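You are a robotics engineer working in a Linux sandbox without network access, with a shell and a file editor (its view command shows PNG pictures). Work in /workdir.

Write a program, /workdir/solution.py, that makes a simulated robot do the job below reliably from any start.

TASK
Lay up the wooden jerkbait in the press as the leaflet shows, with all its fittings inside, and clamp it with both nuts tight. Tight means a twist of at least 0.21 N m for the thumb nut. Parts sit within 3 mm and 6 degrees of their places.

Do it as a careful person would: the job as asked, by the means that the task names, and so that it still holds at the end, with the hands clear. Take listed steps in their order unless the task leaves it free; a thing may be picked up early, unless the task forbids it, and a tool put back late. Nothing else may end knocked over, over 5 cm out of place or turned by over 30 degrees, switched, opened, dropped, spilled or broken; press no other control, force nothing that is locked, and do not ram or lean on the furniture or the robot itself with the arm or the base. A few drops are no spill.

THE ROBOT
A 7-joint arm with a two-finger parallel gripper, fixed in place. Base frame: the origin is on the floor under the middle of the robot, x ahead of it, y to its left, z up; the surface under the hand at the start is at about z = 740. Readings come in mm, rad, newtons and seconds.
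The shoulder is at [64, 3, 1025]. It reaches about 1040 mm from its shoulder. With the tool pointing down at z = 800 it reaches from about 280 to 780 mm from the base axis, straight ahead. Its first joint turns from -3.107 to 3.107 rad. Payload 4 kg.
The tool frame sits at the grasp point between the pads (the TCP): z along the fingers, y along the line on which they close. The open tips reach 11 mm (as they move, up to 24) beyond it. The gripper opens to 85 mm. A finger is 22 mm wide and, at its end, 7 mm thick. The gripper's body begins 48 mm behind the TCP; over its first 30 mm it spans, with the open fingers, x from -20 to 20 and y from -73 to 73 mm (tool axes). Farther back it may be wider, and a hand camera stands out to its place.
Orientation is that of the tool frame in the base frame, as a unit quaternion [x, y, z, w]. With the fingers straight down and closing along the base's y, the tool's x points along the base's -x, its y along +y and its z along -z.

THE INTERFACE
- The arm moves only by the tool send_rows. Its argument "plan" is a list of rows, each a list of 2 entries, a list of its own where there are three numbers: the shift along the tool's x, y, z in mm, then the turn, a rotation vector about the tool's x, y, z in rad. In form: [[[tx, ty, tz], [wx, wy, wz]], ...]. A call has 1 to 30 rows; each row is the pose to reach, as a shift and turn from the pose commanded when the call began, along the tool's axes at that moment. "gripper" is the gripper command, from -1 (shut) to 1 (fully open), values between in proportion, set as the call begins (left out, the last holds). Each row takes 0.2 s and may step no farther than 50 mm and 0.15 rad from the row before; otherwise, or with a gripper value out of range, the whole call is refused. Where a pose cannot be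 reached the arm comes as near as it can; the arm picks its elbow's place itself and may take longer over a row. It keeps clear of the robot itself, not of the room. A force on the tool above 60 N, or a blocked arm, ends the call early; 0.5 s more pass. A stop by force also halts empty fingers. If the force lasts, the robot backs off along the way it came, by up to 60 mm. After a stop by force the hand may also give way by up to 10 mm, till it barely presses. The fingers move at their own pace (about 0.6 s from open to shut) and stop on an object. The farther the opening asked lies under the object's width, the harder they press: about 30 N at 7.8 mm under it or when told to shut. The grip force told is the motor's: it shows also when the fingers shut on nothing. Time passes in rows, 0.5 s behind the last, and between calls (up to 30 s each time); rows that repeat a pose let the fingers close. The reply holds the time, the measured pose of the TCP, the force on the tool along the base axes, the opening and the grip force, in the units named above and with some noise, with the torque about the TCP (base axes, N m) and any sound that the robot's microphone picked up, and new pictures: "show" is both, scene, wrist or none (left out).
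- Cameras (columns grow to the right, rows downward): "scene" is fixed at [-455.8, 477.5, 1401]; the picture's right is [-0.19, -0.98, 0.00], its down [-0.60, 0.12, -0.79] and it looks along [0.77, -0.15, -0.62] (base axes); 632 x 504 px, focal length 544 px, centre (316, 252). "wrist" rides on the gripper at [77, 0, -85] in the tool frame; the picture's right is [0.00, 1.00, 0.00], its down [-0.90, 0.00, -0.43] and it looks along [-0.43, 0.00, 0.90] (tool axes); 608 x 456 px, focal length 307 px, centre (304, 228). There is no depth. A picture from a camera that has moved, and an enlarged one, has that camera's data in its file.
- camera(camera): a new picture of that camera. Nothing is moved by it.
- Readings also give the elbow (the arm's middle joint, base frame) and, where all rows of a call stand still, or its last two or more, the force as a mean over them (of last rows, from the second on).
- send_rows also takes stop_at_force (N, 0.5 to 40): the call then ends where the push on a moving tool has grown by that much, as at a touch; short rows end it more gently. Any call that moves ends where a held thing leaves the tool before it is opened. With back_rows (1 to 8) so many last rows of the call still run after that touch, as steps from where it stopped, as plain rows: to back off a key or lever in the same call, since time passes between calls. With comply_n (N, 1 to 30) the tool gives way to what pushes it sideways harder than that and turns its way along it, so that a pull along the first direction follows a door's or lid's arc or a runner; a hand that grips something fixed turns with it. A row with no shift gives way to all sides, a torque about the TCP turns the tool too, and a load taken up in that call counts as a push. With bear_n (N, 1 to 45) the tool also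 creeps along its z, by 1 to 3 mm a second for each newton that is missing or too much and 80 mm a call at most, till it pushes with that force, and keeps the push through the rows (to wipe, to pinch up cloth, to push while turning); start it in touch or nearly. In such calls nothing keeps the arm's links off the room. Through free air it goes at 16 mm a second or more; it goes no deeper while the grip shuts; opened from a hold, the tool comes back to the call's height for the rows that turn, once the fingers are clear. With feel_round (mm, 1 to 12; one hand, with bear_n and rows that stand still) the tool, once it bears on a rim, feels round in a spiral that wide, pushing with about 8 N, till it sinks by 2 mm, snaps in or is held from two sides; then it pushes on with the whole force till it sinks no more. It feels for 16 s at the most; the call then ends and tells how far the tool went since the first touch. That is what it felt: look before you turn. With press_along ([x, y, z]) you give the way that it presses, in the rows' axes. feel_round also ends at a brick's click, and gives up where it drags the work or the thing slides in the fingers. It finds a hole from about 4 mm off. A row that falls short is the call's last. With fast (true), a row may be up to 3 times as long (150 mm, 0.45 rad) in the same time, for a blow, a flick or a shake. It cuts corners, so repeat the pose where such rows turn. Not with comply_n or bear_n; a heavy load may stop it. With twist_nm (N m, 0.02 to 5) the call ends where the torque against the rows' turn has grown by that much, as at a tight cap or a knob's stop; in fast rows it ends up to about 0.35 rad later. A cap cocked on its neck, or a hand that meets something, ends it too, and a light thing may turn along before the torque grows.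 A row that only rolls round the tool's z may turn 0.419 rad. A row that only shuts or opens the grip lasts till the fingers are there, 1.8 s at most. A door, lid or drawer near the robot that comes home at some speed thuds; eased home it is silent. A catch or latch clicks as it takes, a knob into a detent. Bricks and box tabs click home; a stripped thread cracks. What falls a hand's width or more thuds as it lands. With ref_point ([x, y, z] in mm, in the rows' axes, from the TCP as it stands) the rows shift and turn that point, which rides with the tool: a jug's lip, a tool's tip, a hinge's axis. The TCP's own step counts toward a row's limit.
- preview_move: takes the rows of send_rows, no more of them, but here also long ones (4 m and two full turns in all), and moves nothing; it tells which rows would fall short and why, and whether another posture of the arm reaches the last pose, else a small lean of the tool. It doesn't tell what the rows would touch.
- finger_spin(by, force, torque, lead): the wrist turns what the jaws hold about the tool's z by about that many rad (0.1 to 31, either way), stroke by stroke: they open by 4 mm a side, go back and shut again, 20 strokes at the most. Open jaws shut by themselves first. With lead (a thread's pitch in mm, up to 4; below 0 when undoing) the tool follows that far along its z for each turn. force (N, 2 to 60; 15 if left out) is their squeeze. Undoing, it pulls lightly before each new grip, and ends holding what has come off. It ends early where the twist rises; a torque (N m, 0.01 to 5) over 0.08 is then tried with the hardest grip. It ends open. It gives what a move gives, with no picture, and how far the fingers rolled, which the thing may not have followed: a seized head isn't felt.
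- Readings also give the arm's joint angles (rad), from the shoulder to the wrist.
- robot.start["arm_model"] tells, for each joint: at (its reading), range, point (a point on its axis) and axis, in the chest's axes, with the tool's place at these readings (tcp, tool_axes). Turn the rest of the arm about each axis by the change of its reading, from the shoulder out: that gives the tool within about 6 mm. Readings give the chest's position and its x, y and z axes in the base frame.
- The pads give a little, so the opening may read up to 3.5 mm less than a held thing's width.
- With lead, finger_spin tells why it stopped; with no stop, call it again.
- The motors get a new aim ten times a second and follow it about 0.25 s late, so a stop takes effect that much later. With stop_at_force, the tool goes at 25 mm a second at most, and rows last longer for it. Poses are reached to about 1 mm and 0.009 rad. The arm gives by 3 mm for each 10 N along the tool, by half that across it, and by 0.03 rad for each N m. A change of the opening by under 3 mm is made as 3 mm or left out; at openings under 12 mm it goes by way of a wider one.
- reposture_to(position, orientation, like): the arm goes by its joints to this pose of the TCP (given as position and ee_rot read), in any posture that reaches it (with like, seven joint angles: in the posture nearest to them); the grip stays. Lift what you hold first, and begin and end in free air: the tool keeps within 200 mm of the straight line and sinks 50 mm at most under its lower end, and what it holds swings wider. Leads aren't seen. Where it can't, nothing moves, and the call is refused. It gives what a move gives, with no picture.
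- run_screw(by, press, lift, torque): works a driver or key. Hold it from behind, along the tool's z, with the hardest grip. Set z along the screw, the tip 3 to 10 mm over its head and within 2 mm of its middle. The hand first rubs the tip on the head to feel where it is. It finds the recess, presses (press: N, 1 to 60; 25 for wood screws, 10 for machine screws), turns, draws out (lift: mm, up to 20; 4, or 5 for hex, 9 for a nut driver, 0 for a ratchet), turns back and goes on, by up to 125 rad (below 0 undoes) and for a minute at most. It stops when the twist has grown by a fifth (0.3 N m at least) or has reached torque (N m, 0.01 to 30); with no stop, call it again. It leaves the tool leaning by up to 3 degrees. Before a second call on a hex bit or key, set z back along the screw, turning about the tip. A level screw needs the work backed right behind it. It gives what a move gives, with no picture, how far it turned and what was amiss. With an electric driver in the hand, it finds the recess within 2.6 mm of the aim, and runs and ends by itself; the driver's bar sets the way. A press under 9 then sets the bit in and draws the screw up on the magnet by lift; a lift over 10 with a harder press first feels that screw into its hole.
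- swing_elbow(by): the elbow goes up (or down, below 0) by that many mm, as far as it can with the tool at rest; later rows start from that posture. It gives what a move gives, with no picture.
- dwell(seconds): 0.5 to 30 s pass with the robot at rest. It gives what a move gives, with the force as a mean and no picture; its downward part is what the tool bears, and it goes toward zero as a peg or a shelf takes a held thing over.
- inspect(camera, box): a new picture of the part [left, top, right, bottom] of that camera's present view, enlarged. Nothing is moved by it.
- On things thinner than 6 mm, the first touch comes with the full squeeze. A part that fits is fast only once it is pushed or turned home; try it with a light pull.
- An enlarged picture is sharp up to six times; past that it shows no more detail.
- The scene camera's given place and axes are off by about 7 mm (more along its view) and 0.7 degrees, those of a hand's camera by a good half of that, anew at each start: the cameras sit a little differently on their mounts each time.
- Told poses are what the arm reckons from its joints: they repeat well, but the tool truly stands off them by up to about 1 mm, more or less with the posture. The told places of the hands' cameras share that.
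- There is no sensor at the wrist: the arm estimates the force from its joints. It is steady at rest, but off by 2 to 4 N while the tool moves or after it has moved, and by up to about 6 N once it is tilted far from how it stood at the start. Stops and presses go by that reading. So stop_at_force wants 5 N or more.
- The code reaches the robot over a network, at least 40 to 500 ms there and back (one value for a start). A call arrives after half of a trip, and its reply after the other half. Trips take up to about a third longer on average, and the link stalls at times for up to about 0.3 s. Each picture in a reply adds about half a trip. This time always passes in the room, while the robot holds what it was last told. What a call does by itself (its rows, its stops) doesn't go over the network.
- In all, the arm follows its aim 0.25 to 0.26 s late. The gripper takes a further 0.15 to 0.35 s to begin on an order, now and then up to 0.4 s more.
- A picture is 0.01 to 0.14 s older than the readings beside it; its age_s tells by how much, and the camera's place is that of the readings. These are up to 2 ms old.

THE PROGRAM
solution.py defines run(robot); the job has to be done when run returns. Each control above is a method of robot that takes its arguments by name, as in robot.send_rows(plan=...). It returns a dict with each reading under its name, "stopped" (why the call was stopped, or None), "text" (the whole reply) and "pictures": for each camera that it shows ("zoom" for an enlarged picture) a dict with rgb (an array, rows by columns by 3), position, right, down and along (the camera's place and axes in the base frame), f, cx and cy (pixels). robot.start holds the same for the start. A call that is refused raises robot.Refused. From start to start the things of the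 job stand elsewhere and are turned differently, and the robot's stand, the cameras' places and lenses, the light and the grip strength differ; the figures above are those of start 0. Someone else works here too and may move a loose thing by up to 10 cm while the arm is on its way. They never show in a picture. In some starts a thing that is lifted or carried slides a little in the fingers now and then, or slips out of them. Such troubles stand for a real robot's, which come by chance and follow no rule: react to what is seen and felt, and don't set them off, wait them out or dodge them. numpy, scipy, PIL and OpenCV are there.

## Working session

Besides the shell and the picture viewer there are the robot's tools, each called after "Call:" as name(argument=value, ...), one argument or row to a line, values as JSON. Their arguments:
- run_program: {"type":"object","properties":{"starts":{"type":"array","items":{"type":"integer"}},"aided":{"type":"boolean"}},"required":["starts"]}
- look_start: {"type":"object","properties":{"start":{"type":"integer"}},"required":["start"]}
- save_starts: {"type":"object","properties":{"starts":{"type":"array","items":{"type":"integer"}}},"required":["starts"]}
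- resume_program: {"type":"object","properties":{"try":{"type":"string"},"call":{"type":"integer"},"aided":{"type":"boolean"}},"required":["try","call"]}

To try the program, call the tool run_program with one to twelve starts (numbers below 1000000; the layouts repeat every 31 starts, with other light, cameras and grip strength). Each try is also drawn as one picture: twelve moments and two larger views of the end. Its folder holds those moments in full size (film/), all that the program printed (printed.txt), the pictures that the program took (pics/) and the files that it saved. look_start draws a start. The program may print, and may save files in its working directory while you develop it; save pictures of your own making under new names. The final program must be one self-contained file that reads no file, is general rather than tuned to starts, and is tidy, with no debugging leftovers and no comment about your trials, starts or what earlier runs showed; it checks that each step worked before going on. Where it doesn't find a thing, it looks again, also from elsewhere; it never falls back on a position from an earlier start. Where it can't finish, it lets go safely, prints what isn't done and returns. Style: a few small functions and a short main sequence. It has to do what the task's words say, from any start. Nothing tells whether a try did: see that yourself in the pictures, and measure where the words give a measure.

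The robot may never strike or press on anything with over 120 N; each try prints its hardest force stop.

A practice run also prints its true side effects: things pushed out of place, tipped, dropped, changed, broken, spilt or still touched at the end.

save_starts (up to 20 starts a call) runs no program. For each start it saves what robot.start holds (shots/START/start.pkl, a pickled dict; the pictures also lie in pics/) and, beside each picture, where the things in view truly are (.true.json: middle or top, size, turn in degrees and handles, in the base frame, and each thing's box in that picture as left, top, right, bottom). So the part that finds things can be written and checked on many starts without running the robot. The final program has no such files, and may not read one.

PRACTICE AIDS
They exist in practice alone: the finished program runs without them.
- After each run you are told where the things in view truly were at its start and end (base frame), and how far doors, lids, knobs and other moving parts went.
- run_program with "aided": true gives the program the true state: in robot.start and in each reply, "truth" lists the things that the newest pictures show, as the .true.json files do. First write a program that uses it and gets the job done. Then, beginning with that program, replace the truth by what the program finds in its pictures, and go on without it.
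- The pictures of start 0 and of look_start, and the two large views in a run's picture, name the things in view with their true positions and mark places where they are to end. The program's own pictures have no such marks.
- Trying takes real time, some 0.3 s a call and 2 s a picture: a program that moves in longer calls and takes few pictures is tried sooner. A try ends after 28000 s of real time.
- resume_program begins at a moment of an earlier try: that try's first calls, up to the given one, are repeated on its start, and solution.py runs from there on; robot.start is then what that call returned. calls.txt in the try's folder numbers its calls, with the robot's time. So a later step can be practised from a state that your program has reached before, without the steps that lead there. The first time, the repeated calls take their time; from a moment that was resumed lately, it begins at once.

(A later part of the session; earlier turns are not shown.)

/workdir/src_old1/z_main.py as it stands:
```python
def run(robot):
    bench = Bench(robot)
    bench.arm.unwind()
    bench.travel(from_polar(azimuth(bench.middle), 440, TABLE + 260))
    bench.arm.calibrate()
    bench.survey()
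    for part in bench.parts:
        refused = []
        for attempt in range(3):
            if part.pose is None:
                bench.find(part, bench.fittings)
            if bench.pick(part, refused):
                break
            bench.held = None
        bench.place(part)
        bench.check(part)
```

```bash
cd /workdir && cat src/c_vision.py src/d_arm.py
```

```text
# ---------------------------------------------------------------- seeing

MOUNT = pose((77, 0, -85)) @ pitched(-np.radians(25.45)) @ at(yaw=np.pi / 2)


def tip_depth(width):
    """How far the finger tips reach beyond the TCP at this opening."""
    return np.sqrt(57.15 ** 2 - (width / 2 - 5.83) ** 2) - 33.1


def hand_boxes(width):
    """The hand as boxes (low corner, high corner) in the tool frame, on the side of +y."""
    y, tip = width / 2, tip_depth(width)
    return np.array([[(-11, y, tip - 12), (11, y + 6.6, tip)],
                     [(-11, y, tip - 38), (11, y + 13, tip - 12)],
                     [(-19, max(y - 4, 0), tip - 54), (19, y + 19, tip - 41)],
                     [(-19, max(y - 16, 0), -48), (19, y + 35, tip - 52)],
                     [(-20, 0, -78), (20, 73, -48)],
                     [(-48, 0, -310), (48, 48, -78)],
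                     [(45, 0, -120), (102, 48, -72)]])


def corners(box):
    return np.array(list(itertools.product(*box.T)))


def edge_field(image, blur=0.7):
    """Colour gradients as complex numbers with the angle doubled, and their noise level."""
    smooth = cv2.GaussianBlur(np.sqrt(image.astype(np.float32) + 4), (0, 0), blur)
    gradient = cv2.Sobel(smooth, -1, 1, 0) + 1j * cv2.Sobel(smooth, -1, 0, 1)
    field = (gradient.astype(np.complex64) ** 2).sum(2)
    return field, max(6 * float(np.median(abs(field[::3, ::3]))), 0.1)


def blurred(field, sigma):
    return cv2.GaussianBlur(field.real, (0, 0), sigma) + 1j * cv2.GaussianBlur(field.imag, (0, 0), sigma)


def sample(image, uv):
    """Bilinear look-up at pixel places given as complex numbers."""
    uv = np.atleast_2d(uv)
    return cv2.remap(image, uv.real.astype(np.float32), uv.imag.astype(np.float32), cv2.INTER_LINEAR)


class View:
    """One picture with its camera pose, its edges and the part of it that nothing hides."""

    def __init__(self, picture, camera):
        self.rgb, self.f = picture["rgb"], picture["f"]
        self.centre = complex(picture["cx"] - 0.5, picture["cy"] - 0.5)
        self.camera, self.inverse = camera, inv(camera)
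        field, self.noise = edge_field(self.rgb)
        self.field = np.dstack([field.real, field.imag])
        self.free = np.zeros(field.shape, np.uint8)
        self.free[2:-2, 2:-2] = 1

    def project(self, points):
        p = apply(self.inverse, points)
        return self.centre + self.f * (p[..., 0] + 1j * p[..., 1]) / np.maximum(p[..., 2], 10)

    def hull(self, points):
        uv = self.project(points)
        return cv2.convexHull(np.c_[uv.real, uv.imag].round().astype(np.int32))

    def hide(self, points):
        outline = self.hull(points)
        cv2.fillConvexPoly(self.free, outline, 0)
        cv2.polylines(self.free, [outline], True, 0, 5)

    def contour(self, edges, T):
        """The edge points that show: place in the part, pixel, normal, and its change with the place."""
        to_camera = self.inverse @ T
        sight = inv(to_camera)[:3, 3] - edges[:, :3]
        front_a, front_b = (sight * edges[:, 6:9]).sum(1) > 0, (sight * edges[:, 9:12]).sum(1) > 0
        edges = edges[np.where(edges[:, 12] > 0, front_a | front_b, front_a ^ front_b)]
        uv = self.project(apply(T, edges[:, :3]))
        shown = sample(self.free, uv)[0] > 0 if len(uv) else []
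        edges, uv = edges[shown], uv[shown]
        normal = 1j * (self.project(apply(T, edges[:, :3] + 0.1 * edges[:, 3:6])) - uv)
        normal /= abs(normal) + 1e-12
        ray = (uv - self.centre) / self.f
        slope = np.c_[normal.real, normal.imag, -(normal * ray.conj()).real]
        slope *= self.f / np.maximum(apply(to_camera, edges[:, :3])[:, 2:], 10)
        return edges[:, :3], uv, normal, slope @ to_camera[:3, :3]

    def nearest_edges(self, uv, normal, sigma):
        """For each point, how far along its normal a matching edge lies, and how sure that is."""
        steps = np.arange(-np.ceil(2.5 * sigma) - 1, np.ceil(2.5 * sigma) + 1.5, 0.5 if sigma < 3 else 1.0)
        line = uv[:, None] + normal[:, None] * steps
        field = sample(self.field, line).view(np.complex64)[..., 0]
        power = np.maximum(2 * (field * normal[:, None].conj() ** 2).real - abs(field), 0) * sample(self.free, line)
        height = np.sqrt(power)
        before, here, after = height[:, :-2], height[:, 1:-1], height[:, 2:]
        peak = (here > before) & (here >= after)
        shift = 0.5 * (before - after) / np.minimum(before - 2 * here + after, -1e-9)
        offset = steps[1:-1] + np.where(peak, shift, 0) * (steps[1] - steps[0])
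        weight = peak * here ** 2 / (here ** 2 + self.noise) * np.exp(-0.5 * (offset / sigma) ** 2)
        pull = weight * here ** 0.5
        return (pull * offset).sum(1) / (pull.sum(1) + 1e-9), weight.max(1)

    def shows(self, points):
        return sample(self.free, self.project(points)).any()

    def colour(self, points):
        """The median colour within the outline of these points."""
        mask = cv2.fillConvexPoly(np.zeros_like(self.free), self.hull(points), 1) & self.free
        return np.median(self.rgb[mask > 0], axis=0) + 3.0 if mask.sum() > 8 else None


def matches(views, edges, T, tolerance):
    """Per view: the model's visible points, their slopes, normals, edge offsets, weights and the tolerance in px."""
    for view in views:
        points, uv, normal, slope = view.contour(getattr(view, "edges", edges), T)
        if len(points) >= 4:
            sigma = np.hypot(tolerance * np.median(norm(slope, axis=1)), 0.6)
            yield (points, slope, normal, *view.nearest_edges(uv, normal, sigma), sigma)


def support(views, edges, T, tolerance=0.3):
    """How well the pictures bear out the model (0 to 1); edges of every direction have to be there."""
    found, total = np.zeros((2, 3))
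    for _, _, normal, _, weight, _ in matches(views, edges, T, tolerance):
        sector = (abs(np.angle(normal ** 2 * (normal ** 2).sum().conj())) * 0.95).astype(int)
        found += np.bincount(sector, weight, 3)
        total += np.bincount(sector, minlength=3)
    if not total.any():
        return 0.0
    return np.exp(np.average(np.log(found / (total + 5) + 0.05), weights=np.sqrt(total))) - 0.05


def fit(views, edges, guess, slack, coarse=3.0, fine=0.25):
    """Move the model onto the pictures' edges; slack is how far each of its six freedoms may be off."""
    prior = np.diag(1 / np.array(slack, float) ** 2)
    T, moved = guess, np.zeros(6)
    for tolerance in np.geomspace(coarse, fine, 7).repeat(2):
        stiffness, pull = prior.copy(), -prior @ moved
        for points, slope, _, offset, weight, sigma in matches(views, edges, T, tolerance):
            rows = np.c_[slope, np.cross(points, slope)]
            weighted = rows.T * weight / (3 * sigma ** 2)
            stiffness += weighted @ rows
            pull += weighted @ offset
        step = np.linalg.solve(stiffness, pull)
        T, moved = T @ pose(step[:3], step[3:]), moved + step
    return T


def plan_view(views, centre, size, cell, z):
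    """The edges of all views, laid on the level plane at height z."""
    steps = (np.arange(size) - size // 2) * cell
    grid = np.dstack([*np.meshgrid(centre[0] + steps, centre[1] + steps), np.full((size, size), z)])
    total, count = np.zeros((size, size), np.complex64), np.zeros((size, size), np.float32)
    for view in views:
        x, y, w, h = 8 * np.array(cv2.boundingRect(sample(view.free, view.project(grid[::8, ::8]))))
        if w and h:
            patch = np.s_[max(y - 8, 0):y + h, max(x - 8, 0):x + w]
            uv = view.project(grid[patch])
            seen = cv2.erode(sample(view.free, uv), np.ones((3, 3), np.uint8))
            pixels = cell * view.f / (view.camera[2, 3] - z)
            field, _ = edge_field(sample(cv2.GaussianBlur(view.rgb, (0, 0), 0.4 * pixels), uv), 0.5)
            total[patch] += seen * field / (cv2.GaussianBlur(abs(field), (0, 0), 1.5) + 2 * view.noise)
            count[patch] += seen
    return blurred(total / (count + 0.5), 0.8)


class Area:
    """A square piece of the table as some views show it, to be searched for parts."""

    def __init__(self, views, centre, reach, cell):
        self.views, self.centre, self.cell = views, centre[:2], cell
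        self.size, self.spectra = fft.next_fast_len(int(2 * reach / cell)), {}

    def match(self, z, places, normals):
        kernel = np.zeros_like(self.spectra[z])
        np.add.at(kernel, (places.imag.round().astype(int), places.real.round().astype(int)), normals ** 2 / len(places))
        return np.maximum(fft.ifft2(self.spectra[z] * fft.fft2(kernel).conj()).real, 0)

    def candidates(self, edges, rest, yaws, count):
        """The poses at which the plan of a part that rests like this matches best."""
        points, facing = apply(rest, edges[:, :3]), edges[:, 6:12].reshape(-1, 2, 3) @ rest[2, :3] > 1e-3
        shown = np.where(edges[:, 12] > 0, facing.any(1), facing[:, 0] ^ facing[:, 1])
        z = 4 * round(np.median(points[shown, 2]) / 4)
        if z not in self.spectra:
            self.spectra[z] = fft.fft2(plan_view(self.views, self.centre, self.size, self.cell, z))
        place = (points[shown] @ (1, 1j, 0)) / self.cell
        normal = 1j * (edges[shown, 3:6] @ rest[:3, :3].T @ (1, 1j, 0))
        lengthwise = (normal ** 2 * (normal ** 2).sum().conj()).real > 0.7 * abs((normal ** 2).sum())
        best, best_yaw = np.zeros((2, self.size, self.size), np.float32)
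        for yaw in yaws:
            turn = np.exp(1j * yaw)
            score = np.prod([self.match(z, place[group] * turn, normal[group] * turn)
                             for group in (lengthwise, ~lengthwise) if group.any()], axis=0)
            best_yaw[score > best] = yaw
            best = np.maximum(best, score)
        rows, columns = np.nonzero((best > 0) & (best == cv2.dilate(best, np.ones((7, 7), np.uint8))))
        places = self.centre + (np.c_[columns, rows] - self.size // 2) * self.cell
        return [at(*places[k], 0, best_yaw[rows[k], columns[k]]) @ rest
                for k in np.argsort(-best[rows, columns])[:count]]


def finger_edges(width):
    """The edges of both finger pads that the wrist camera sees."""
    y, tip = width / 2 + 0.08, tip_depth(width)
    lines = [((11, y + 6.55, tip - 12), (11, y + 6.55, tip - 6)), ((11, y + 1.54, tip - 35), (11, y + 1.54, tip - 7)),
             ((11, y + 2.2, tip - 37.56), (11, y + 6.2, tip - 37.56)), ((-11, y, tip - 25), (-11, y, tip - 7)),
             ((10.23, y + 1, tip - 2.34), (10.23, y + 6, tip - 2.34)), ((6, y, tip), (-6, y, tip))]
    runs = [np.linspace(a, b, 11) * (1, side, 1) for a, b in lines for side in (-1, 1)]
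    return np.vstack([edge_rows(run[:-1], run[1:], -UP, -UP, True) for run in runs])


# ---------------------------------------------------------------- the arm

HOVER = 75.0
SPAN = (270.0, 727.0)   # from the shoulder to the wrist


def wrist_of(T):
    return T[:3, 3] - 309.5 * T[:3, 2] - SHOULDER


def reachable(T):
    """Whether the arm, elbow up, gets to this tool pose with some room in its joints."""
    wrist = wrist_of(T)
    span = norm(wrist)
    if not SPAN[0] < span < SPAN[1] or abs(to_polar(T)[3]) > 2.85:
        return False
    out = (420.8 ** 2 - 314.3 ** 2 + span ** 2) / (2 * span)
    elbow = out * unit(wrist) + np.sqrt(420.8 ** 2 - out ** 2) * unit(UP - unit(wrist) * wrist[2] / span)
    return unit(wrist - elbow) @ T[:3, 2] > np.cos(1.98)


def within_reach(T):
    """The pose shifted level until the arm spans it."""
    wrist = wrist_of(T)
    level = np.sqrt(np.clip(norm(wrist), *SPAN) ** 2 - wrist[2] ** 2)
    return at(*(level * unit(wrist[:2]) - wrist[:2])) @ T


def path(start, goal, step=45.0):
    """Poses from start to goal on an arc round the robot, turning the way that the wrist allows."""
    a, b = to_polar(start), to_polar(goal)
    b[0] = a[0] + wrap(b[0] - a[0])
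    count = 1
    while True:
        poses = np.array([within_reach(from_polar(*p)) for p in np.linspace(a, b, count + 1)])
        longest = max(max(norm(T[:3, 3]) / step, norm(turn_of(T)) / 0.135) for T in inv(poses[:-1]) @ poses[1:])
        if longest <= 1 and abs(b[3] - a[3]) < count:
            return list(poses[1:])
        count = max(int(count * longest), count + 1)


def above(tool, x=0.0, y=0.0):
    """The pose from which the tool looks at its target and sets off for it."""
    return at(z=HOVER * (1 + tool[2, 2])) @ tool @ at(x, y, -HOVER)


class Arm:
    """Moves the tool and takes pictures; keeps track of the pose last commanded."""

    SCATTER = np.diag([0.3, 0.3, 0.3, 0.003, 0.003, 0.003]) ** 2

    def __init__(self, robot):
        self.robot, self.mount = robot, MOUNT
        self.lens = robot.start["pictures"]["wrist"]
        self.read(robot.start)
        self.forget_aim()

    def read(self, reply):
        self.reply, self.width = reply, max(reply["grip_width"], 0.0)
        self.tool = pose(reply["position"], Rotation.from_quat(reply["ee_rot"]).as_rotvec())

    def forget_aim(self):
        self.aim, self.doubt = self.tool.copy(), 100 * self.SCATTER

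    def update_aim(self, aim, in_free_air):
        """The tool lands scattered round the commanded pose: a Kalman filter finds that pose again."""
        carry = np.eye(6)
        carry[:3, 3:] = np.cross(np.eye(3), aim[:3, 3] - self.aim[:3, 3]).T
        self.aim, self.doubt = aim, carry @ self.doubt @ carry.T + 0.01 * self.SCATTER
        error = np.r_[self.tool[:3, 3] - aim[:3, 3], turn_of(self.tool @ inv(aim))]
        if in_free_air and (norm(error[:3]) > 3 or norm(error[3:]) > 0.03):
            self.forget_aim()
        elif in_free_air:
            gain = self.doubt @ inv(self.doubt + self.SCATTER)
            fix = gain @ error
            self.aim = pose(aim[:3, 3] + fix[:3], turn_of(pose(turn=fix[3:]) @ aim))
            self.doubt -= gain @ self.doubt

    def follow(self, poses, **options):
        """Go through the poses; True if the force or twist limit that was asked for ended the move."""
        for first in range(0, max(len(poses) - 1, 1), 24):
            leg = poses[first:first + 25]
            plan = [[T[:3, 3].tolist(), turn_of(T).tolist()] for T in inv(self.aim) @ leg]
            try:
                self.read(self.robot.send_rows(plan=plan, **options))
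            except self.robot.Refused as refusal:
                raise Trouble(f"a move was refused: {refusal}") from None
            stop, miss = self.reply["stopped"], inv(leg[-1]) @ self.tool
            if stop or norm(miss[:3, 3]) > 12 or norm(turn_of(miss)) > 0.1:
                self.forget_aim()
                if stop and "asked" in stop:
                    return True
                raise Trouble(stop or "the arm fell short")
            self.update_aim(leg[-1], norm(plan[-1][0]) > 3 and not set(options) - {"gripper"})
        return False

    def move(self, *goals, step=45.0, **options):
        poses = [self.aim]
        for goal in goals:
            poses += path(poses[-1], goal, step)
        return self.follow(poses[1:] + poses[-1:], **options)

    def feel_to(self, goal, force, step=1.5):
        """Go gently to the pose; returns how far short of it the tool ends."""
        self.move(goal, step=step, stop_at_force=force)
        short = (goal[:3, 3] - self.tool[:3, 3]) @ unit(goal[:3, 2] - UP)
        log("  feel", self.reply["stopped"] and "stop", "short", round(short, 2), self.reply["force"])
        return short

    def grip(self, width):
        self.follow([self.aim], gripper=float(np.clip(width / 42.5 - 1, -1, 1)))
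        return self.width

    def picture(self, box=None):
        if box is None:
            picture = self.robot.camera(camera="wrist")["pictures"]["wrist"]
        else:
            picture = self.robot.inspect(camera="wrist", box=[int(b) for b in box])["pictures"]["zoom"]
        axes = np.column_stack([picture[name] for name in ("right", "down", "along")])
        self.tool[:3, :3] = Rotation.from_matrix(axes @ MOUNT[:3, :3].T).as_matrix()
        return picture

    def box_round(self, points):
        """The part of the wrist picture that holds these points."""
        p = apply(inv(self.tool @ self.mount), points)
        uv = self.lens["f"] * p[:, :2] / np.maximum(p[:, 2:], 10) + (self.lens["cx"], self.lens["cy"])
        full = np.array(self.lens["rgb"].shape[1::-1])
        size = full * np.clip((np.ptp(uv, axis=0) / full).max(), 0.2, 1)
        low = np.clip((uv.min(0) + uv.max(0) - size) / 2, 0, full - size)
        return np.r_[low, low + size].round()

    def look(self, box=None):
        view = View(self.picture(box), self.tool @ self.mount)
        for block, side in itertools.product(hand_boxes(self.width)[:5], (1, -1)):
            view.hide(apply(self.tool, corners(block) * (1, side, 1)))
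        return view

    def look_in_tiles(self):
        height, width = self.lens["rgb"].shape[:2]
        return [self.look((x, y, x + width // 2, y + height // 2)) for x in (0, width // 2) for y in (0, height // 2)]

    def unwind(self):
        """Take up the plain posture: elbow up, tool down, camera outwards."""
        az, r, z = to_polar(self.tool)[:3]
        for goal in (from_polar(az, 430, max(z, 1020), heading) for heading in (0, 1.0, 2.0)):
            try:
                self.read(self.robot.reposture_to(
                    position=goal[:3, 3].tolist(), orientation=Rotation.from_matrix(goal[:3, :3]).as_quat().tolist(),
                    like=[az, 0.3, 0, 1.5, 0, 1.3, to_polar(goal)[3]]))
                return self.forget_aim()
            except self.robot.Refused:
                pass

    def calibrate(self):
        """Find how the wrist camera sits on its mount from where it sees the finger pads."""
        views = []
        for width in (42, 64, 85):
            edges = finger_edges(self.grip(width))
            for side in (-1, 1):
                points = edges[edges[:, 1] * side > 0, :3]
                box = self.box_round(apply(self.tool, np.vstack([points - 6, points + 6])))
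                views.append(View(self.picture(box), MOUNT))
                views[-1].edges = edges
        guesses = sorted((at(*shift) for shift in itertools.product(range(-8, 9, 2), repeat=3)),
                         key=lambda T: -support(views, None, T, 1.0))
        fits = [fit(views, None, T, (5, 5, 5, 0.01, 0.01, 0.01), 1.5, 0.05) for T in guesses[:6]]
        best = max(fits, key=lambda T: support(views, None, T, 0.15))
        self.mount = inv(best) @ MOUNT
        log("calibration", support(views, None, best, 0.15), best[:3, 3], turn_of(best) * 1000)
```

```bash
cd /workdir && cat src/e_parts.py
```

```text
# ---------------------------------------------------------------- the parts

def turns(count, span=2 * np.pi):
    return np.arange(count) * span / count


class Part:
    """A thing on the table: its shape, how it may rest, how to hold it and where it belongs."""

    symmetric = False                           # about its own z axis
    cell = 2.0                                  # the grain of the search for it
    least = 0.45                                # the least score that counts as seeing it
    slack = (8, 8, 5, 0.05, 0.08, 0.1)          # how far a guess of its pose may be off
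    slide = (3, 0.3, 3, 0.005, 0.08, 0.005)     # how it may slide between the fingers
    tint = None                                 # log of red over green
    release = -0.5                              # how far above its seat the hand brings it

    def __init__(self, name, edges, heights, width=0.0, holds=(), floor=0.0, host=None, seat=at(), entry=0.0, deck=0.0):
        self.name, self.edges, self.points = name, edges, edges[:, :3]
        self.rests = [(at(z=TABLE + z), turns(180)) for z in heights]
        self.width = width                      # between the fingers
        self.holds = holds                      # points to aim the fingers at
        self.floor = floor                      # how low on it the finger tips may go
        self.host, self.seat = host, seat
        self.entry = entry                      # how far above its seat it starts to go in
        self.deck = deck                        # how low on the host the finger tips may go
        self.landmarks = host and host.edges    # the host's edges that guide it in
        self.showing = edges                    # its own edges that tell whether it is in
        self.pose, self.last_seen, self.placed = None, None, False
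        self.misses, self.bad_grasps = [], []

    def lose(self, near):
        self.pose, self.last_seen = None, near

    def equal_poses(self):
        return [self.pose]

    def seats(self):
        return [self.seat]

    def approaches(self, T):
        """Turns of the tool against the part, which lies at T."""
        return [at(yaw=yaw) @ DOWN @ pitched(a) for yaw in (0, np.pi) for a in np.arange(-0.3, 0.8, 0.15)]

    def grasp(self, T, hold, turn):
        """The tool pose in the part's frame that is as deep as the floor allows."""
        grasp = at(*hold) @ turn @ at(z=-tip_depth(self.width))
        return grasp @ at(z=(self.floor - lowest_finger(grasp, self.width)) / grasp[2, 2])

    def tool_at(self, seat, grasp, height=None):
        """The tool pose with the part at this height over its seat, by default where it is let go."""
        if height is None:
            height = max(self.deck + 0.5 - lowest_finger(seat @ grasp, self.width), self.release)
        return self.host.pose @ at(z=height) @ seat @ grasp

    def offset(self):
        """How far its farthest point is from where it belongs."""
        T = inv(self.host.pose) @ self.pose
        points = [(0, 0, -10), (0, 0, 10)] if self.symmetric else self.points
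        return min(norm(apply(T, points) - apply(seat, points), axis=1).max() for seat in self.seats())


class Harness(Part):
    slide = (3, 0.3, 1, 0.3, 0.08, 0.005)

    def seats(self):
        return [self.seat @ rolled(-a) for a in np.arange(0, 0.6, 0.1)]

    def approaches(self, T):
        return [at(yaw=yaw) @ DOWN @ rolled(a) @ pitched(b)
                for yaw in (0, np.pi) for a in np.arange(-0.6, 0.61, 0.1) for b in (0, 0.15)]

    def grasp(self, T, hold, turn):
        return at(*hold) @ turn @ at(z=-self.floor - tip_depth(self.width))


class Bar(Part):
    def seats(self):
        return [self.seat, self.seat @ at(yaw=np.pi)]


class Round(Part):
    """A part that is the same all round, and may have fallen over."""

    symmetric, cell = True, 1.0
    slack = (4, 4, 4, 0.15, 0.15, 0.001)
    slide = (0.7, 0.3, 1.5, 0.005, 0.08, 0.001)

    def seats(self):
        return [self.seat @ at(yaw=yaw) for yaw in turns(24)]

    def approaches(self, T):
        if T[2, 2] > 0.97:
            return [at(yaw=yaw) @ DOWN @ pitched(a) for yaw in turns(24) for a in (0, 0.12, 0.25, 0.4)]
        uphill = np.arctan2(T[2, 1], T[2, 0])
        return [at(yaw=uphill + yaw) @ DOWN @ pitched(a) for yaw in (0, np.pi) for a in np.arange(-0.8, 1.25, 0.1)]

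    def grasp(self, T, hold, turn):
        """A part that has fallen is taken with the fingers' corners, just above what it lies on."""
        if T[2, 2] > 0.97:
            return super().grasp(T, hold, turn)
        grasp = at(*hold) @ turn @ at(-3 * turn[2, 0], 0, 8 - tip_depth(self.width))
        ground = apply(T, self.points)[:, 2].min() + 0.7
        return grasp @ at(z=-max((self.points[:, 2].min() + 3.5 - lowest_finger(grasp, self.width)) / -grasp[2, 2],
                                 (ground - lowest_finger(T @ grasp, self.width)) / max(-(T @ grasp)[2, 2], 0.1), 0))


class Peg(Round):
    def __init__(self, name, r, tint, host, hole):
        super().__init__(name, peg_edges(r), (), 2 * r, [(0, 0, 5)], 0, host, at(*hole[:2], 2), 8)
        self.tint, self.showing = tint, self.edges[self.points[:, 2] > 0]
        self.rests = ([(at(z=TABLE + z + 10), [0]) for z in (0, 9, 15, 26)]
                      + [(at(z=TABLE + z + r) @ pitched(np.pi / 2), turns(12, np.pi)) for z in (0, 9, 18, 32)]
                      + [(at(z=TABLE + z + 9) @ pitched(0.9), turns(16)) for z in (0, 9)])

    def equal_poses(self):
        return [self.pose, self.pose @ DOWN]


class Nut(Round):
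    release = 7.0

    def __init__(self, name, host, x):
        super().__init__(name, NUT_EDGES, (), 30.6, [(0, 0, 11)], 4.5, host, at(x, 0, 33), 8, 33)
        self.tint, self.landmarks = 0.03, PLATE_EDGES
        self.rests = ([(at(z=TABLE + z), [0]) for z in (0, 9, 15, 68)]
                      + [(at(z=TABLE + z + 14) @ pitched(a) @ at(z=-9), turns(16)) for z in (0, 9) for a in (0.5, 1, 1.57)])

    def on_stud(self):
        T = inv(self.host.pose @ self.seat) @ self.pose
        return norm(T[:2, 3]) < 3 and T[2, 3] < self.entry + 1 and T[2, 2] > 0.99


def bill_of_parts():
    """The press, and the parts in the order of the leaflet."""
    press = Part("press", PRESS_EDGES, [32])
    press.least = 0.3
    grooved = Part("grooved half", GROOVED_EDGES, [22], 53.6, [(x, 0, -3) for x in (-10, -25, 0)], -9.5, press, at(), 6, -11)
    harness = Harness("wire harness", HARNESS_EDGES, [22, 6], 2, [(x, 0, 0) for x in (2, -46, 50)], -3.5, grooved, at(z=-2), 4)
    harness.showing = EYELET_EDGES
    pegs = [Peg(name, hole[2] - gap, tint, grooved, hole) for (name, gap, tint), hole in zip(
        [("medium weight", 0.4, 0.08), ("large weight", 0.4, 0.08), ("small weight", 0.4, 0.1),
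         ("rattle", 0.4, 1.2), ("head dowel", 0.3, 0.52), ("tail dowel", 0.3, 0.52)], HOLES)]
    plain = Part("plain half", PLAIN_EDGES, [6], 53.6, [(x, 0, 9) for x in (-5, 3, -22)], 2.5, grooved, at(), 12)
    bar = Bar("clamp bar", BAR_EDGES, [12], 28, [(x, 0, 11) for x in (62, -62, 75, -75, 45, -45)], 3, press, at(z=17), 24, 17)
    bar.landmarks = FRAME_EDGES
    nuts = [Nut(f"{end} nut", press, x) for end, x in zip(("head", "tail"), STUDS)]
    return press, [grooved, harness, *pegs, plain, bar, *nuts]


def likeness(part, views, T, tolerance=0.3, edges=None):
    """How much the pictures look like this part at this pose."""
    edges = part.edges if edges is None else edges
    score = support(views, edges, T, tolerance)
    if part.tint is not None and score > 0.25:
        core = apply(T, (edges[:, :3] + edges[:, :3].mean(0)) / 2)
        colours = [colour for colour in (view.colour(core) for view in views) if colour is not None]
        red, green, _ = np.median(colours, axis=0) if colours else (1, 1, 1)
        score -= max(abs(np.log(red / green) - part.tint) - 0.1 - 0.15 * part.tint, 0)
    return score


def levelled(T):
    return pose(T[:3, 3], turn_of(pose(turn=np.cross(T[:3, 2], UP)) @ T))


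def refine(part, views, guess, edges=None):
    """The best score and pose near the guess; the part lies level unless the pictures say otherwise."""
    edges = part.edges if edges is None else edges
    fits = [(0.0, fit(views, edges, guess, part.slack, coarse)) for coarse in (1.0, 2.5 * part.cell)]
    level = np.array(part.slack) * (1, 1, 1, 0.02, 0.02, 1)
    fits += [(0.04, fit(views, edges, levelled(T), level, 1.0)) for _, T in fits if T[2, 2] > 0.99]
    scored = [(likeness(part, views, T, edges=edges), bonus, T) for bonus, T in fits]
    score, _, T = max(scored, key=lambda entry: entry[0] + entry[1])
    return score, T


def sightings(part, area):
    """Fitted poses of the part within the area, each with its score."""
    guesses = [(T, [view for view in area.views if view.shows(apply(T, part.points[::7]))])
               for rest, yaws in part.rests for T in area.candidates(part.edges, rest, yaws, 20)]
    guesses.sort(key=lambda guess: -likeness(part, guess[1], guess[0], part.cell))
    for T, views in guesses[:12 if part.symmetric else 6]:
        T = fit(views, part.edges, T, part.slack, 2 * part.cell)
        score = likeness(part, views, T, 0.25 * part.cell) * (1 if len(views) > 1 else 0.7)
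        yield score - 0.1 * sum(norm(T[:2, 3] - miss[:2]) < 8 for miss in part.misses), T


def regauge(part, view, tool, grasp):
    """The grasp as this view shows it, in case the part has slid between the fingers."""
    spin = at(yaw=np.arctan2(grasp[1, 1], grasp[0, 1]) - np.pi / 2) if part.symmetric else at()
    pinch, rest = tool @ at(z=tip_depth(part.width) - 6), at(z=6 - tip_depth(part.width)) @ inv(grasp) @ spin
    still = fit([view], part.edges, pinch @ rest, part.slide, 1.5)
    slid = [fit([view], part.edges, pinch @ at(z=z) @ pitched(a) @ rest, np.array(part.slide) * (3, 1, 2, 1, 2, 1))
            for z in (0, 4) for a in (-0.2, 0, 0.2)]
    T = max([still] + slid, key=lambda T: support([view], part.edges, T) + 0.08 * (T is still))
    log("  in hand", round(support([view], part.edges, still), 2), round(support([view], part.edges, T), 2), "moved", (inv(tool) @ T)[:3, 3] - inv(grasp)[:3, 3], turn_of(inv(tool) @ T @ inv(spin) @ grasp) * 1000)
    return spin @ inv(T) @ tool


def clearance(tool, width, obstacles):
    """How far the hand stays from the nearest of these points."""
    points = apply(inv(tool), obstacles[norm(obstacles - tool[:3, 3], axis=1) < 330])
    points[:, 1] = abs(points[:, 1])
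    boxes = hand_boxes(width)
    boxes[:2, 0, 1] = 0
    outside = np.maximum(boxes[:, :1] - points, points - boxes[:, 1:])
    return (norm(np.maximum(outside, 0), axis=2) + np.minimum(outside.max(2), 0)).min(initial=99)


def lowest_finger(tool, width):
    """The height of the lowest point of the finger tips, whose corners are rounded by 5 mm."""
    centres = [(x, y, tip_depth(width) - 5) for x in (-6, 6) for y in (-width / 2 - 5, width / 2 + 5)]
    return apply(tool, centres)[:, 2].min() - 5


def lowest_body(tool):
    return min(apply(tool, corners(box) * (1, side, 1))[:, 2].min() for box in hand_boxes(40)[3:] for side in (1, -1))


def grasps(part, T):
    """The tool poses in the part's frame that have it well between the pads."""
    for hold, turn in itertools.product(part.holds, part.approaches(T)):
        grasp = part.grasp(T, hold, turn)
        if (T @ grasp)[2, 2] < -0.4 and apply(inv(grasp), hold)[2] < tip_depth(part.width) - 0.5:
            yield grasp


def awkwardness(tool, width, obstacles):
    """What speaks against working at this tool pose; infinite if it can't be done."""
    if not (reachable(tool) and reachable(at(z=25) @ tool)) or lowest_body(tool) < TABLE + 22:
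        return np.inf
    gap, heading = clearance(tool, width, obstacles), abs(to_polar(tool)[3])
    if gap < 0.3:
        return np.inf
    return (3 * tilt(tool) + 2 * tilt(tool) ** 2 + 0.1 * heading + 2 * max(heading - 2.2, 0) + 6 / (gap + 1)
            + 0.025 * max(norm(wrist_of(tool)) - 700, 0))
```

```bash
cd /workdir && cat src/f_job.py src/z_main.py
```

```text
# ---------------------------------------------------------------- the job

CARRY = TABLE + 140     # the height of the TCP on the way
IN_PLACE = 2.5          # how far off its seat a part may look
LEAD = 1.25             # of the studs' thread
TWIST = 0.3             # N m on the nuts


class Bench:
    """The arm and all that it knows about the table."""

    def __init__(self, robot):
        self.arm = Arm(robot)
        self.press, self.parts = bill_of_parts()
        self.leaflet = np.empty((0, 3))
        self.held = self.grasp = self.taken_at = None
        eye = robot.start["pictures"]["scene"]
        self.middle = eye["position"] + eye["along"] * (TABLE - eye["position"][2]) / eye["along"][2]

    # ------------------------------------------------------------ moving and looking

    def travel(self, goal):
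        """Up, across over everything on the table, and down."""
        start = self.arm.aim
        far = norm(goal[:3, 3] - start[:3, 3]) > 170 or norm(turn_of(inv(goal) @ start)) > 0.3
        self.arm.move(*[at(z=CARRY - T[2, 3]) @ T for T in (start, goal) if far and T[2, 3] < CARRY], goal)

    def past_load(self, view):
        """Blank out of a view what the hand holds."""
        if self.held and not isinstance(self.held, Harness):
            points = self.held.points
            view.hide(apply(self.arm.tool @ inv(self.grasp), points + 1.5 * unit(points - points.mean(0))))
        return view

    def watch(self, points, zoom=1.5):
        centre = points.mean(0)
        return self.arm.look(self.arm.box_round(np.vstack([centre + (points - centre) * zoom, centre - 18, centre + 18])))

    def watch_from_two_sides(self, tool, points, zoom=1.5):
        """Two pictures of these points, from either side of the way in to the tool pose."""
        stands = [within_reach(above(tool, x, y)) for x, y in [(-15, 65), (-15, -65), (-75, 0), (0, 35), (0, -35)]]
        obstacles = self.obstacles([self.held])
        stands = [T for T in stands if clearance(T, 85, obstacles) > 12] + [above(tool)]
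        pair = max(itertools.combinations_with_replacement(stands, 2), key=lambda pair: norm(pair[0] - pair[1]))
        views = []
        for T in sorted(pair, key=lambda T: norm(T - self.arm.aim)):
            self.travel(T)
            views.append(self.past_load(self.watch(points, zoom)))
        return views

    def look_down_on(self, spots):
        """Sharp pictures of the table from above each (azimuth, radius)."""
        views = []
        for az, r in spots:
            self.travel(from_polar(az, np.clip(r - 90, 400, 610), TABLE + 275) @ pitched(0.5 if r > 640 else 0.42))
            views += [self.past_load(view) for view in self.arm.look_in_tiles()]
        return views

    def sweep(self, shift=0.0):
        az = azimuth(self.middle) + shift
        return self.look_down_on([(az + turn, r) for turn, r in
                                  [(0.87, 660), (0.44, 620), (0, 580), (-0.38, 600), (-0.77, 580)]])

    def look_round(self, centre, spread):
        az, r = azimuth(centre), radius(centre)
        return self.look_down_on([(az - spread / r, r + spread), (az + spread / r, r + spread), (az, r - spread)])

    # ------------------------------------------------------------ finding

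    def search(self, parts, views, centre, reach):
        """Give each of the parts the best place among the views that no other part has."""
        areas = {cell: Area(views, centre, reach + 100 * (cell > 1), cell) for cell in {part.cell for part in parts}}
        found = [(score, T, part) for part in parts for score, T in sightings(part, areas[part.cell])]
        for score, T, part in sorted(found, key=lambda entry: -entry[0]):
            if part.pose is None and score > part.least and not self.taken(part, T):
                part.pose = T
                log("found", part.name, round(score, 2), T[:3, 3], round(tilt(T), 2))

    def taken(self, part, T):
        rivals = [other for other in self.parts if other.pose is not None and part is not self.press
                  and other.symmetric == part.symmetric and (other.symmetric or not other.placed)]
        return any(norm(other.pose[:3, 3] - T[:3, 3]) < (other.width + part.width) / 2.5 for other in rivals)

    def find(self, part):
        """Look for a part from above where it was, then farther round, then all over the table."""
        near = self.middle if part.last_seen is None else part.last_seen
        log("find", part.name, near)
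        for look, centre, reach in [(lambda: self.look_round(near, 50), near, 200),
                                    (lambda: self.look_round(near, 130), near, 330),
                                    (lambda: self.sweep(0.15), self.middle, 520)]:
            self.search([part], look(), centre, reach)
            if part.pose is not None:
                return
        raise Trouble(f"I can't find the {part.name}")

    def survey(self):
        """Find the press, the leaflet and the parts; the small ones lie between the bar and the press."""
        self.arm.unwind()
        self.travel(from_polar(azimuth(self.middle), 440, TABLE + 260))
        self.arm.calibrate()
        views = self.sweep()
        self.search([self.press] + [part for part in self.parts if not part.symmetric], views, self.middle, 520)
        bar = next(part for part in self.parts if isinstance(part, Bar))
        for part in (self.press, bar):
            if part.pose is None:
                self.find(part)
        self.find_leaflet(views)
        fittings = bar.pose[:3, 3] + 110 * unit(self.press.pose[:3, 3] - bar.pose[:3, 3])
        small = [part for part in self.parts if part.symmetric]
        for part in small:
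            part.lose(fittings)
        self.search(small, views[8:] + self.look_round(fittings, 60), fittings, 280)

    def find_leaflet(self, views):
        """The leaflet stands behind the press, and the hand has to stay off it."""
        az, r = azimuth(self.press.pose[:3, 3]), radius(self.press.pose[:3, 3])
        area = Area(views, from_polar(az, r + 200, 0)[:3, 3], 330, 2.0)
        guesses = area.candidates(LEAFLET_FOOT, at(z=TABLE), az - np.pi / 2 + np.arange(-0.7, 0.7, 0.015), 6)
        fits = [fit(views, LEAFLET_EDGES, T, (15, 10, 1, 0.001, 0.001, 0.05), 10) for T in guesses]
        score, T = max(((support(views, LEAFLET_EDGES, T, 0.5), T) for T in fits), key=lambda pair: pair[0])
        log("leaflet", round(score, 2), T[:3, 3])
        if score > Part.least:
            self.leaflet = apply(T, LEAFLET_SHEET)

    def confirm(self, part, views, edges=None):
        """Correct where a part is thought to be, or give its place up if the views don't show it there."""
        score, T = refine(part, views, part.pose, edges)
        log("  confirm", part.name, round(score, 2), "shift", T[:3, 3] - part.pose[:3, 3], "at", T[:3, 3], "tilt", round(tilt(T), 3))
        if score < part.least or likeness(part, views[-1:], T, edges=edges) < 0.4 * score:
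            part.misses.append(part.pose[:3, 3])
            part.lose(part.pose[:3, 3])
            raise Trouble(f"the {part.name} is not where I expected it")
        part.pose = T

    def locate_host(self, part, views):
        """Measure the press, with all that is in it, by the edges round the part's seat."""
        host = part.host
        score, T = refine(host, views, host.pose, part.landmarks)
        log("  host", host.name, round(score, 2), "shift", T[:3, 3] - host.pose[:3, 3], "at", T[:3, 3], "tilt", round(tilt(T), 3))
        if score > host.least:
            self.shift_press(T @ inv(host.pose))
        return score > host.least

    def shift_press(self, change):
        for part in [self.press] + [part for part in self.parts if part.placed]:
            part.pose = change @ part.pose

    def find_press_again(self):
        """With the lure in it the press looks the same from both ends; it has turned the shorter way."""
        press, before = self.press, self.press.pose
        press.lose(before[:3, 3])
        try:
            self.find(press)
            change = press.pose @ inv(before)
        finally:
            press.pose = before
        if change[0, 0] < 0 and self.parts[0].placed:
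            change = change @ before @ at(yaw=np.pi) @ inv(before)
        self.shift_press(change)

    # ------------------------------------------------------------ planning

    def obstacles(self, but):
        return np.vstack([self.leaflet] + [apply(part.pose, part.points) for part in [self.press] + self.parts
                                           if part.pose is not None and part not in but])

    def best_seat(self, part, grasp):
        """Of the ways in which the part may go in, the easiest with this grasp, and its awkwardness."""
        obstacles = self.obstacles([part, part.host]) if isinstance(part, Peg) else self.leaflet
        return min(((awkwardness(part.tool_at(seat, grasp), part.width + 5, obstacles), seat) for seat in part.seats()),
                   key=lambda pair: pair[0])

    def choose_grasp(self, part):
        """The easiest grasp, counting how it will do at the press."""
        obstacles, at_press, best = self.obstacles([part]), {}, (np.inf, None, None)
        for T in part.equal_poses():
            for grasp in grasps(part, T):
                cost = awkwardness(T @ grasp, opening(part), obstacles) + 0.01 * norm(grasp[:2, 3] - part.holds[0][:2])
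                cost += 3 * sum(norm(inv(bad) @ T @ grasp - np.diag([1, 1, 1, 1])) < 12 and
                                norm(turn_of(inv(bad) @ T @ grasp)) < 0.4 for bad in part.bad_grasps)
                if cost < best[0]:
                    kind = (grasp[2] if part.symmetric else grasp).round(2).tobytes()
                    if kind not in at_press:
                        at_press[kind] = self.best_seat(part, grasp)[0]
                    best = min(best, (cost + at_press[kind], T, grasp), key=lambda option: option[0])
        if best[0] == np.inf:
            raise Trouble(f"I can't get at the {part.name}")
        _, part.pose, grasp = best
        return grasp

    # ------------------------------------------------------------ picking and placing

    def pick(self, part):
        arm = self.arm
        grasp = self.choose_grasp(part)
        log("pick", part.name, to_polar(part.pose @ grasp), "grasp", grasp[:3, 3], round(tilt(grasp), 2), np.array(arm.reply["joint angles"]))
        arm.grip(opening(part) if part.symmetric else 85)
        views = self.watch_from_two_sides(part.pose @ grasp, apply(part.pose, part.points))
        self.confirm(part, views)
        grasp = self.choose_grasp(part)
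        body = apply(inv(grasp), part.points)
        close = at(z=body[abs(body[:, 0]) < 25, 2].min() - tip_depth(part.width) - 8)
        self.travel(above(part.pose @ grasp))
        arm.move(part.pose @ grasp @ close, gripper=opening(part) / 42.5 - 1)
        self.confirm(part, views + [self.watch(apply(part.pose, part.points))])
        tool = part.pose @ grasp
        arm.move(tool @ close)
        if arm.feel_to(tool, 8, 3) > (4 if isinstance(part, Harness) else 2):
            part.bad_grasps.append(tool)
            raise Trouble(f"the fingers don't get down beside the {part.name}")
        self.grasp, self.taken_at = inv(part.pose) @ arm.tool, arm.aim
        self.grasp[:3, 3] -= self.grasp[:3, 1] * (self.grasp[:3, 3] @ self.grasp[:3, 1])
        arm.grip(0)
        log("  width", arm.width, arm.reply["finger_force"])
        if not self.grips(part):
            part.bad_grasps.append(tool)
            raise Trouble(f"the fingers have missed the {part.name}")
        self.held = part
        if arm.move(at(z=15) @ tool, step=5, stop_at_force=15):
            raise Trouble(f"the {part.name} is stuck")
        arm.move(above(tool), step=25)

    def grips(self, part):
        return max(part.width - 3.6, 0.3 * part.width) < self.arm.width < part.width + 1.5

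    def check_load(self, *also):
        """See that the part is still in the hand, and how it sits there; returns the view."""
        part, arm = self.held, self.arm
        if not self.grips(part):
            raise Trouble(f"the {part.name} has left the fingers")
        view = self.watch(np.vstack([apply(arm.tool @ inv(self.grasp), part.points), *also]))
        self.grasp = regauge(part, view, arm.tool, self.grasp)
        return self.past_load(view)

    def line_up(self, part):
        """Carry the part to the press and look at its seat; returns the seat and the views."""
        for _ in range(3):
            cost, seat = self.best_seat(part, self.grasp)
            if cost == np.inf:
                raise Trouble(f"I can't reach the place of the {part.name} with this grasp")
            tool, target = part.tool_at(seat, self.grasp, part.entry), apply(part.host.pose @ seat, part.points)
            log("place", part.name, to_polar(tool))
            views = self.watch_from_two_sides(tool, target, 4 if part.symmetric else 1.5)
            if self.locate_host(part, views):
                return seat, views
            self.find_press_again()
        raise Trouble(f"I can't make out the place of the {part.name}")

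    def place(self, part):
        """Put the part in; where it meets a rim, look again and try a little to either side."""
        arm = self.arm
        seat, views = self.line_up(part)
        self.check_load()
        arm.move(above(part.tool_at(seat, self.grasp, part.entry)), part.tool_at(seat, self.grasp, part.entry + 25))
        for nudge in (0, 0, 1.5, -1.5):
            arm.move(part.tool_at(seat, self.grasp, part.entry + 8), step=8)
            self.locate_host(part, views + [self.check_load(apply(part.host.pose @ seat, part.points))])
            aimed = seat @ at(*nudge * unit(np.cross(self.grasp[:3, 1], UP)))
            arm.move(part.tool_at(aimed, self.grasp, part.entry + 3))
            if arm.feel_to(part.tool_at(aimed, self.grasp), 10) < 2.7:
                if isinstance(part, Nut):
                    self.start_on_thread(part)
                return self.let_go()
        raise Trouble(f"the {part.name} won't go in")

    def let_go(self):
        part, arm = self.held, self.arm
        part.pose, self.held = arm.tool @ inv(self.grasp), None
        arm.grip(max(part.width + 5, 13))
        arm.move(at(z=15) @ arm.aim, above(arm.aim), step=15)

    def check(self, part):
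        """Look whether the part sits in its place."""
        seat = min((part.host.pose @ seat for seat in part.seats()), key=lambda T: norm(T - part.pose))
        middle = seat[:3, 3]
        tool = from_polar(azimuth(middle), radius(middle) - 10, middle[2] + 30) @ pitched(0.3 + 0.15 * (radius(middle) > 720))
        views = self.watch_from_two_sides(tool, apply(seat, part.points), 3 if part.symmetric else 1.2)
        self.locate_host(part, views)
        guesses = [part.pose, part.host.pose @ part.seat @ at(yaw=np.pi * (part.pose[:3, 0] @ part.host.pose[:3, 0] < 0 and isinstance(part, Bar)))]
        part.pose = max(guesses, key=lambda T: refine(part, views, T, part.showing)[0])
        self.confirm(part, views, part.showing)
        log("CHECK", part.name, round(part.offset(), 2), (inv(part.host.pose @ part.seat) @ part.pose)[:3, 3])
        return part.offset() < IN_PLACE

    # ------------------------------------------------------------ the nuts

    def stroke(self, nut, poses):
        """Turn the nut through these tool poses, following its thread; returns how far, and whether it got tight."""
        arm, start = self.arm, self.arm.tool
        room = max((inv(nut.host.pose @ nut.seat) @ nut.pose)[2, 3], 0)
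        stopped = arm.follow([at(z=-min(LEAD * 0.14 * k / (2 * np.pi), room)) @ T for k, T in enumerate(poses)], twist_nm=TWIST)
        angle = -turn_of(arm.tool @ inv(start))[2]
        nut.pose = at(z=-min(LEAD * angle / (2 * np.pi), room)) @ nut.pose
        log("  stroke", round(angle, 2), stopped, round(room, 1), arm.width, np.array(arm.reply["joint angles"][:3]))
        return stopped and angle < 0.45

    def start_on_thread(self, nut):
        grasp, obstacles = self.grasp, self.leaflet
        nut.pose = at(z=-1) @ self.arm.tool @ inv(grasp)
        poses = (at(*nut.pose[:3, 3], -a) @ at(*-nut.pose[:3, 3]) @ nut.pose @ grasp for a in np.arange(0, 1.3, 0.14))
        self.stroke(nut, list(itertools.takewhile(lambda T: reachable(T) and clearance(T, 40, obstacles) > 5, poses)) or [self.arm.aim])

    def tighten(self, nut):
        """Run the nut down, stroke by stroke, until it has twice stopped the wrist with the twist asked for."""
        arm = self.arm
        nut.pose = nut.host.pose @ nut.seat @ at(z=(inv(nut.host.pose @ nut.seat) @ nut.pose)[2, 3])

        def arc(pitch):
            centre = at(*nut.pose[:3, 3], azimuth(nut.pose[:3, 3]))
            grasp = nut.grasp(centre, nut.holds[0], DOWN @ pitched(pitch))
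            return [T for T in (centre @ at(yaw=a) @ grasp for a in np.arange(1.26, -1.3, -0.14)) if reachable(T)]

        pitch = max((0, 0.15, 0.3, 0.42), key=lambda pitch: len(arc(pitch)) - 12 * pitch)
        poses = arc(pitch)
        if len(poses) < 5:
            raise Trouble(f"I have no room to turn the {nut.name}")
        arm.grip(nut.width + 10)
        self.travel(above(poses[len(poses) // 2]))
        if arm.feel_to(poses[len(poses) // 2], 8, 8) > 3:
            raise Trouble(f"the fingers don't get down beside the {nut.name}")
        stalls = 0
        for _ in range(8 + 400 // len(poses)):
            poses = arc(pitch)
            self.swing_to(poses, 0)
            arm.grip(0)
            if not self.grips(nut):
                raise Trouble(f"the {nut.name} is not on its stud")
            stalls = stalls + 1 if self.stroke(nut, poses) else 0
            arm.grip(nut.width + 10)
            if stalls == 2:
                self.swing_to(poses, len(poses) // 2)
                return arm.move(above(arm.aim), step=25)
        raise Trouble(f"the {nut.name} doesn't get tight")

    def swing_to(self, poses, goal):
        """Go along an arc of poses, from the nearest one to the one with this index."""
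        here = int(np.argmin([norm(turn_of(inv(T) @ self.arm.aim)) for T in poses]))
        self.arm.follow([poses[k] for k in np.linspace(here, goal, abs(goal - here) + 1).round().astype(int)] + [poses[goal]])

    # ------------------------------------------------------------ the steps of the leaflet

    def install(self, part):
        """Bring the part into its place and see that it is there."""
        if part.pose is None:
            self.find(part)
        if part.offset() > IN_PLACE and not (isinstance(part, Nut) and part.on_stud()):
            self.pick(part)
            self.place(part)
        if isinstance(part, Nut):
            self.tighten(part)
        if not self.check(part):
            raise Trouble(f"the {part.name} does not sit in its place")
        part.placed = True

    def recover(self):
        """Lay what is still held back where it came from, open the hand and rise."""
        arm, part = self.arm, self.held
        if part and self.grips(part):
            with contextlib.suppress(Trouble):
                arm.move(at(z=25) @ arm.aim, step=10)
                self.travel(above(self.taken_at))
                arm.move(at(z=15) @ self.taken_at)
                arm.feel_to(self.taken_at, 8)
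                self.let_go()
        if self.held:
            self.held = None
            part.lose(arm.tool[:3, 3])
        with contextlib.suppress(Trouble):
            arm.grip(max(arm.width + 5, 14))
            if arm.aim[2, 3] < CARRY - 40:
                arm.move(at(z=15) @ arm.aim, above(arm.aim), step=15)
        if abs(arm.reply["joint angles"][2]) > 1.2 or not reachable(arm.aim):
            arm.unwind()

    def persist(self, step, *arguments, attempts=8):
        """Do a step, starting it afresh after any trouble."""
        for attempt in range(attempts):
            try:
                return step(*arguments)
            except Trouble as trouble:
                log("TROUBLE", trouble)
                self.recover()
                if attempt == attempts - 1:
                    raise

    def withdraw(self):
        with contextlib.suppress(Trouble):
            self.travel(from_polar(azimuth(self.arm.aim[:3, 3]), 430, TABLE + 280))


def opening(part):
    return max(part.width + (9 if part.symmetric else 12), 14)


def run(robot):
    bench = Bench(robot)
    try:
        bench.persist(bench.survey, attempts=2)
        for part in bench.parts:
            bench.persist(bench.install, part)
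        bench.persist(bench.tighten, bench.parts[-2], attempts=2)
        print("The jerkbait is laid up and both nuts are tight.")
    except Trouble as trouble:
        left = [part.name for part in bench.parts if not part.placed]
        print(f"Stopped: {trouble}. Not done: {', '.join(left) or 'the last check of the nuts'}.")
    bench.withdraw()
```

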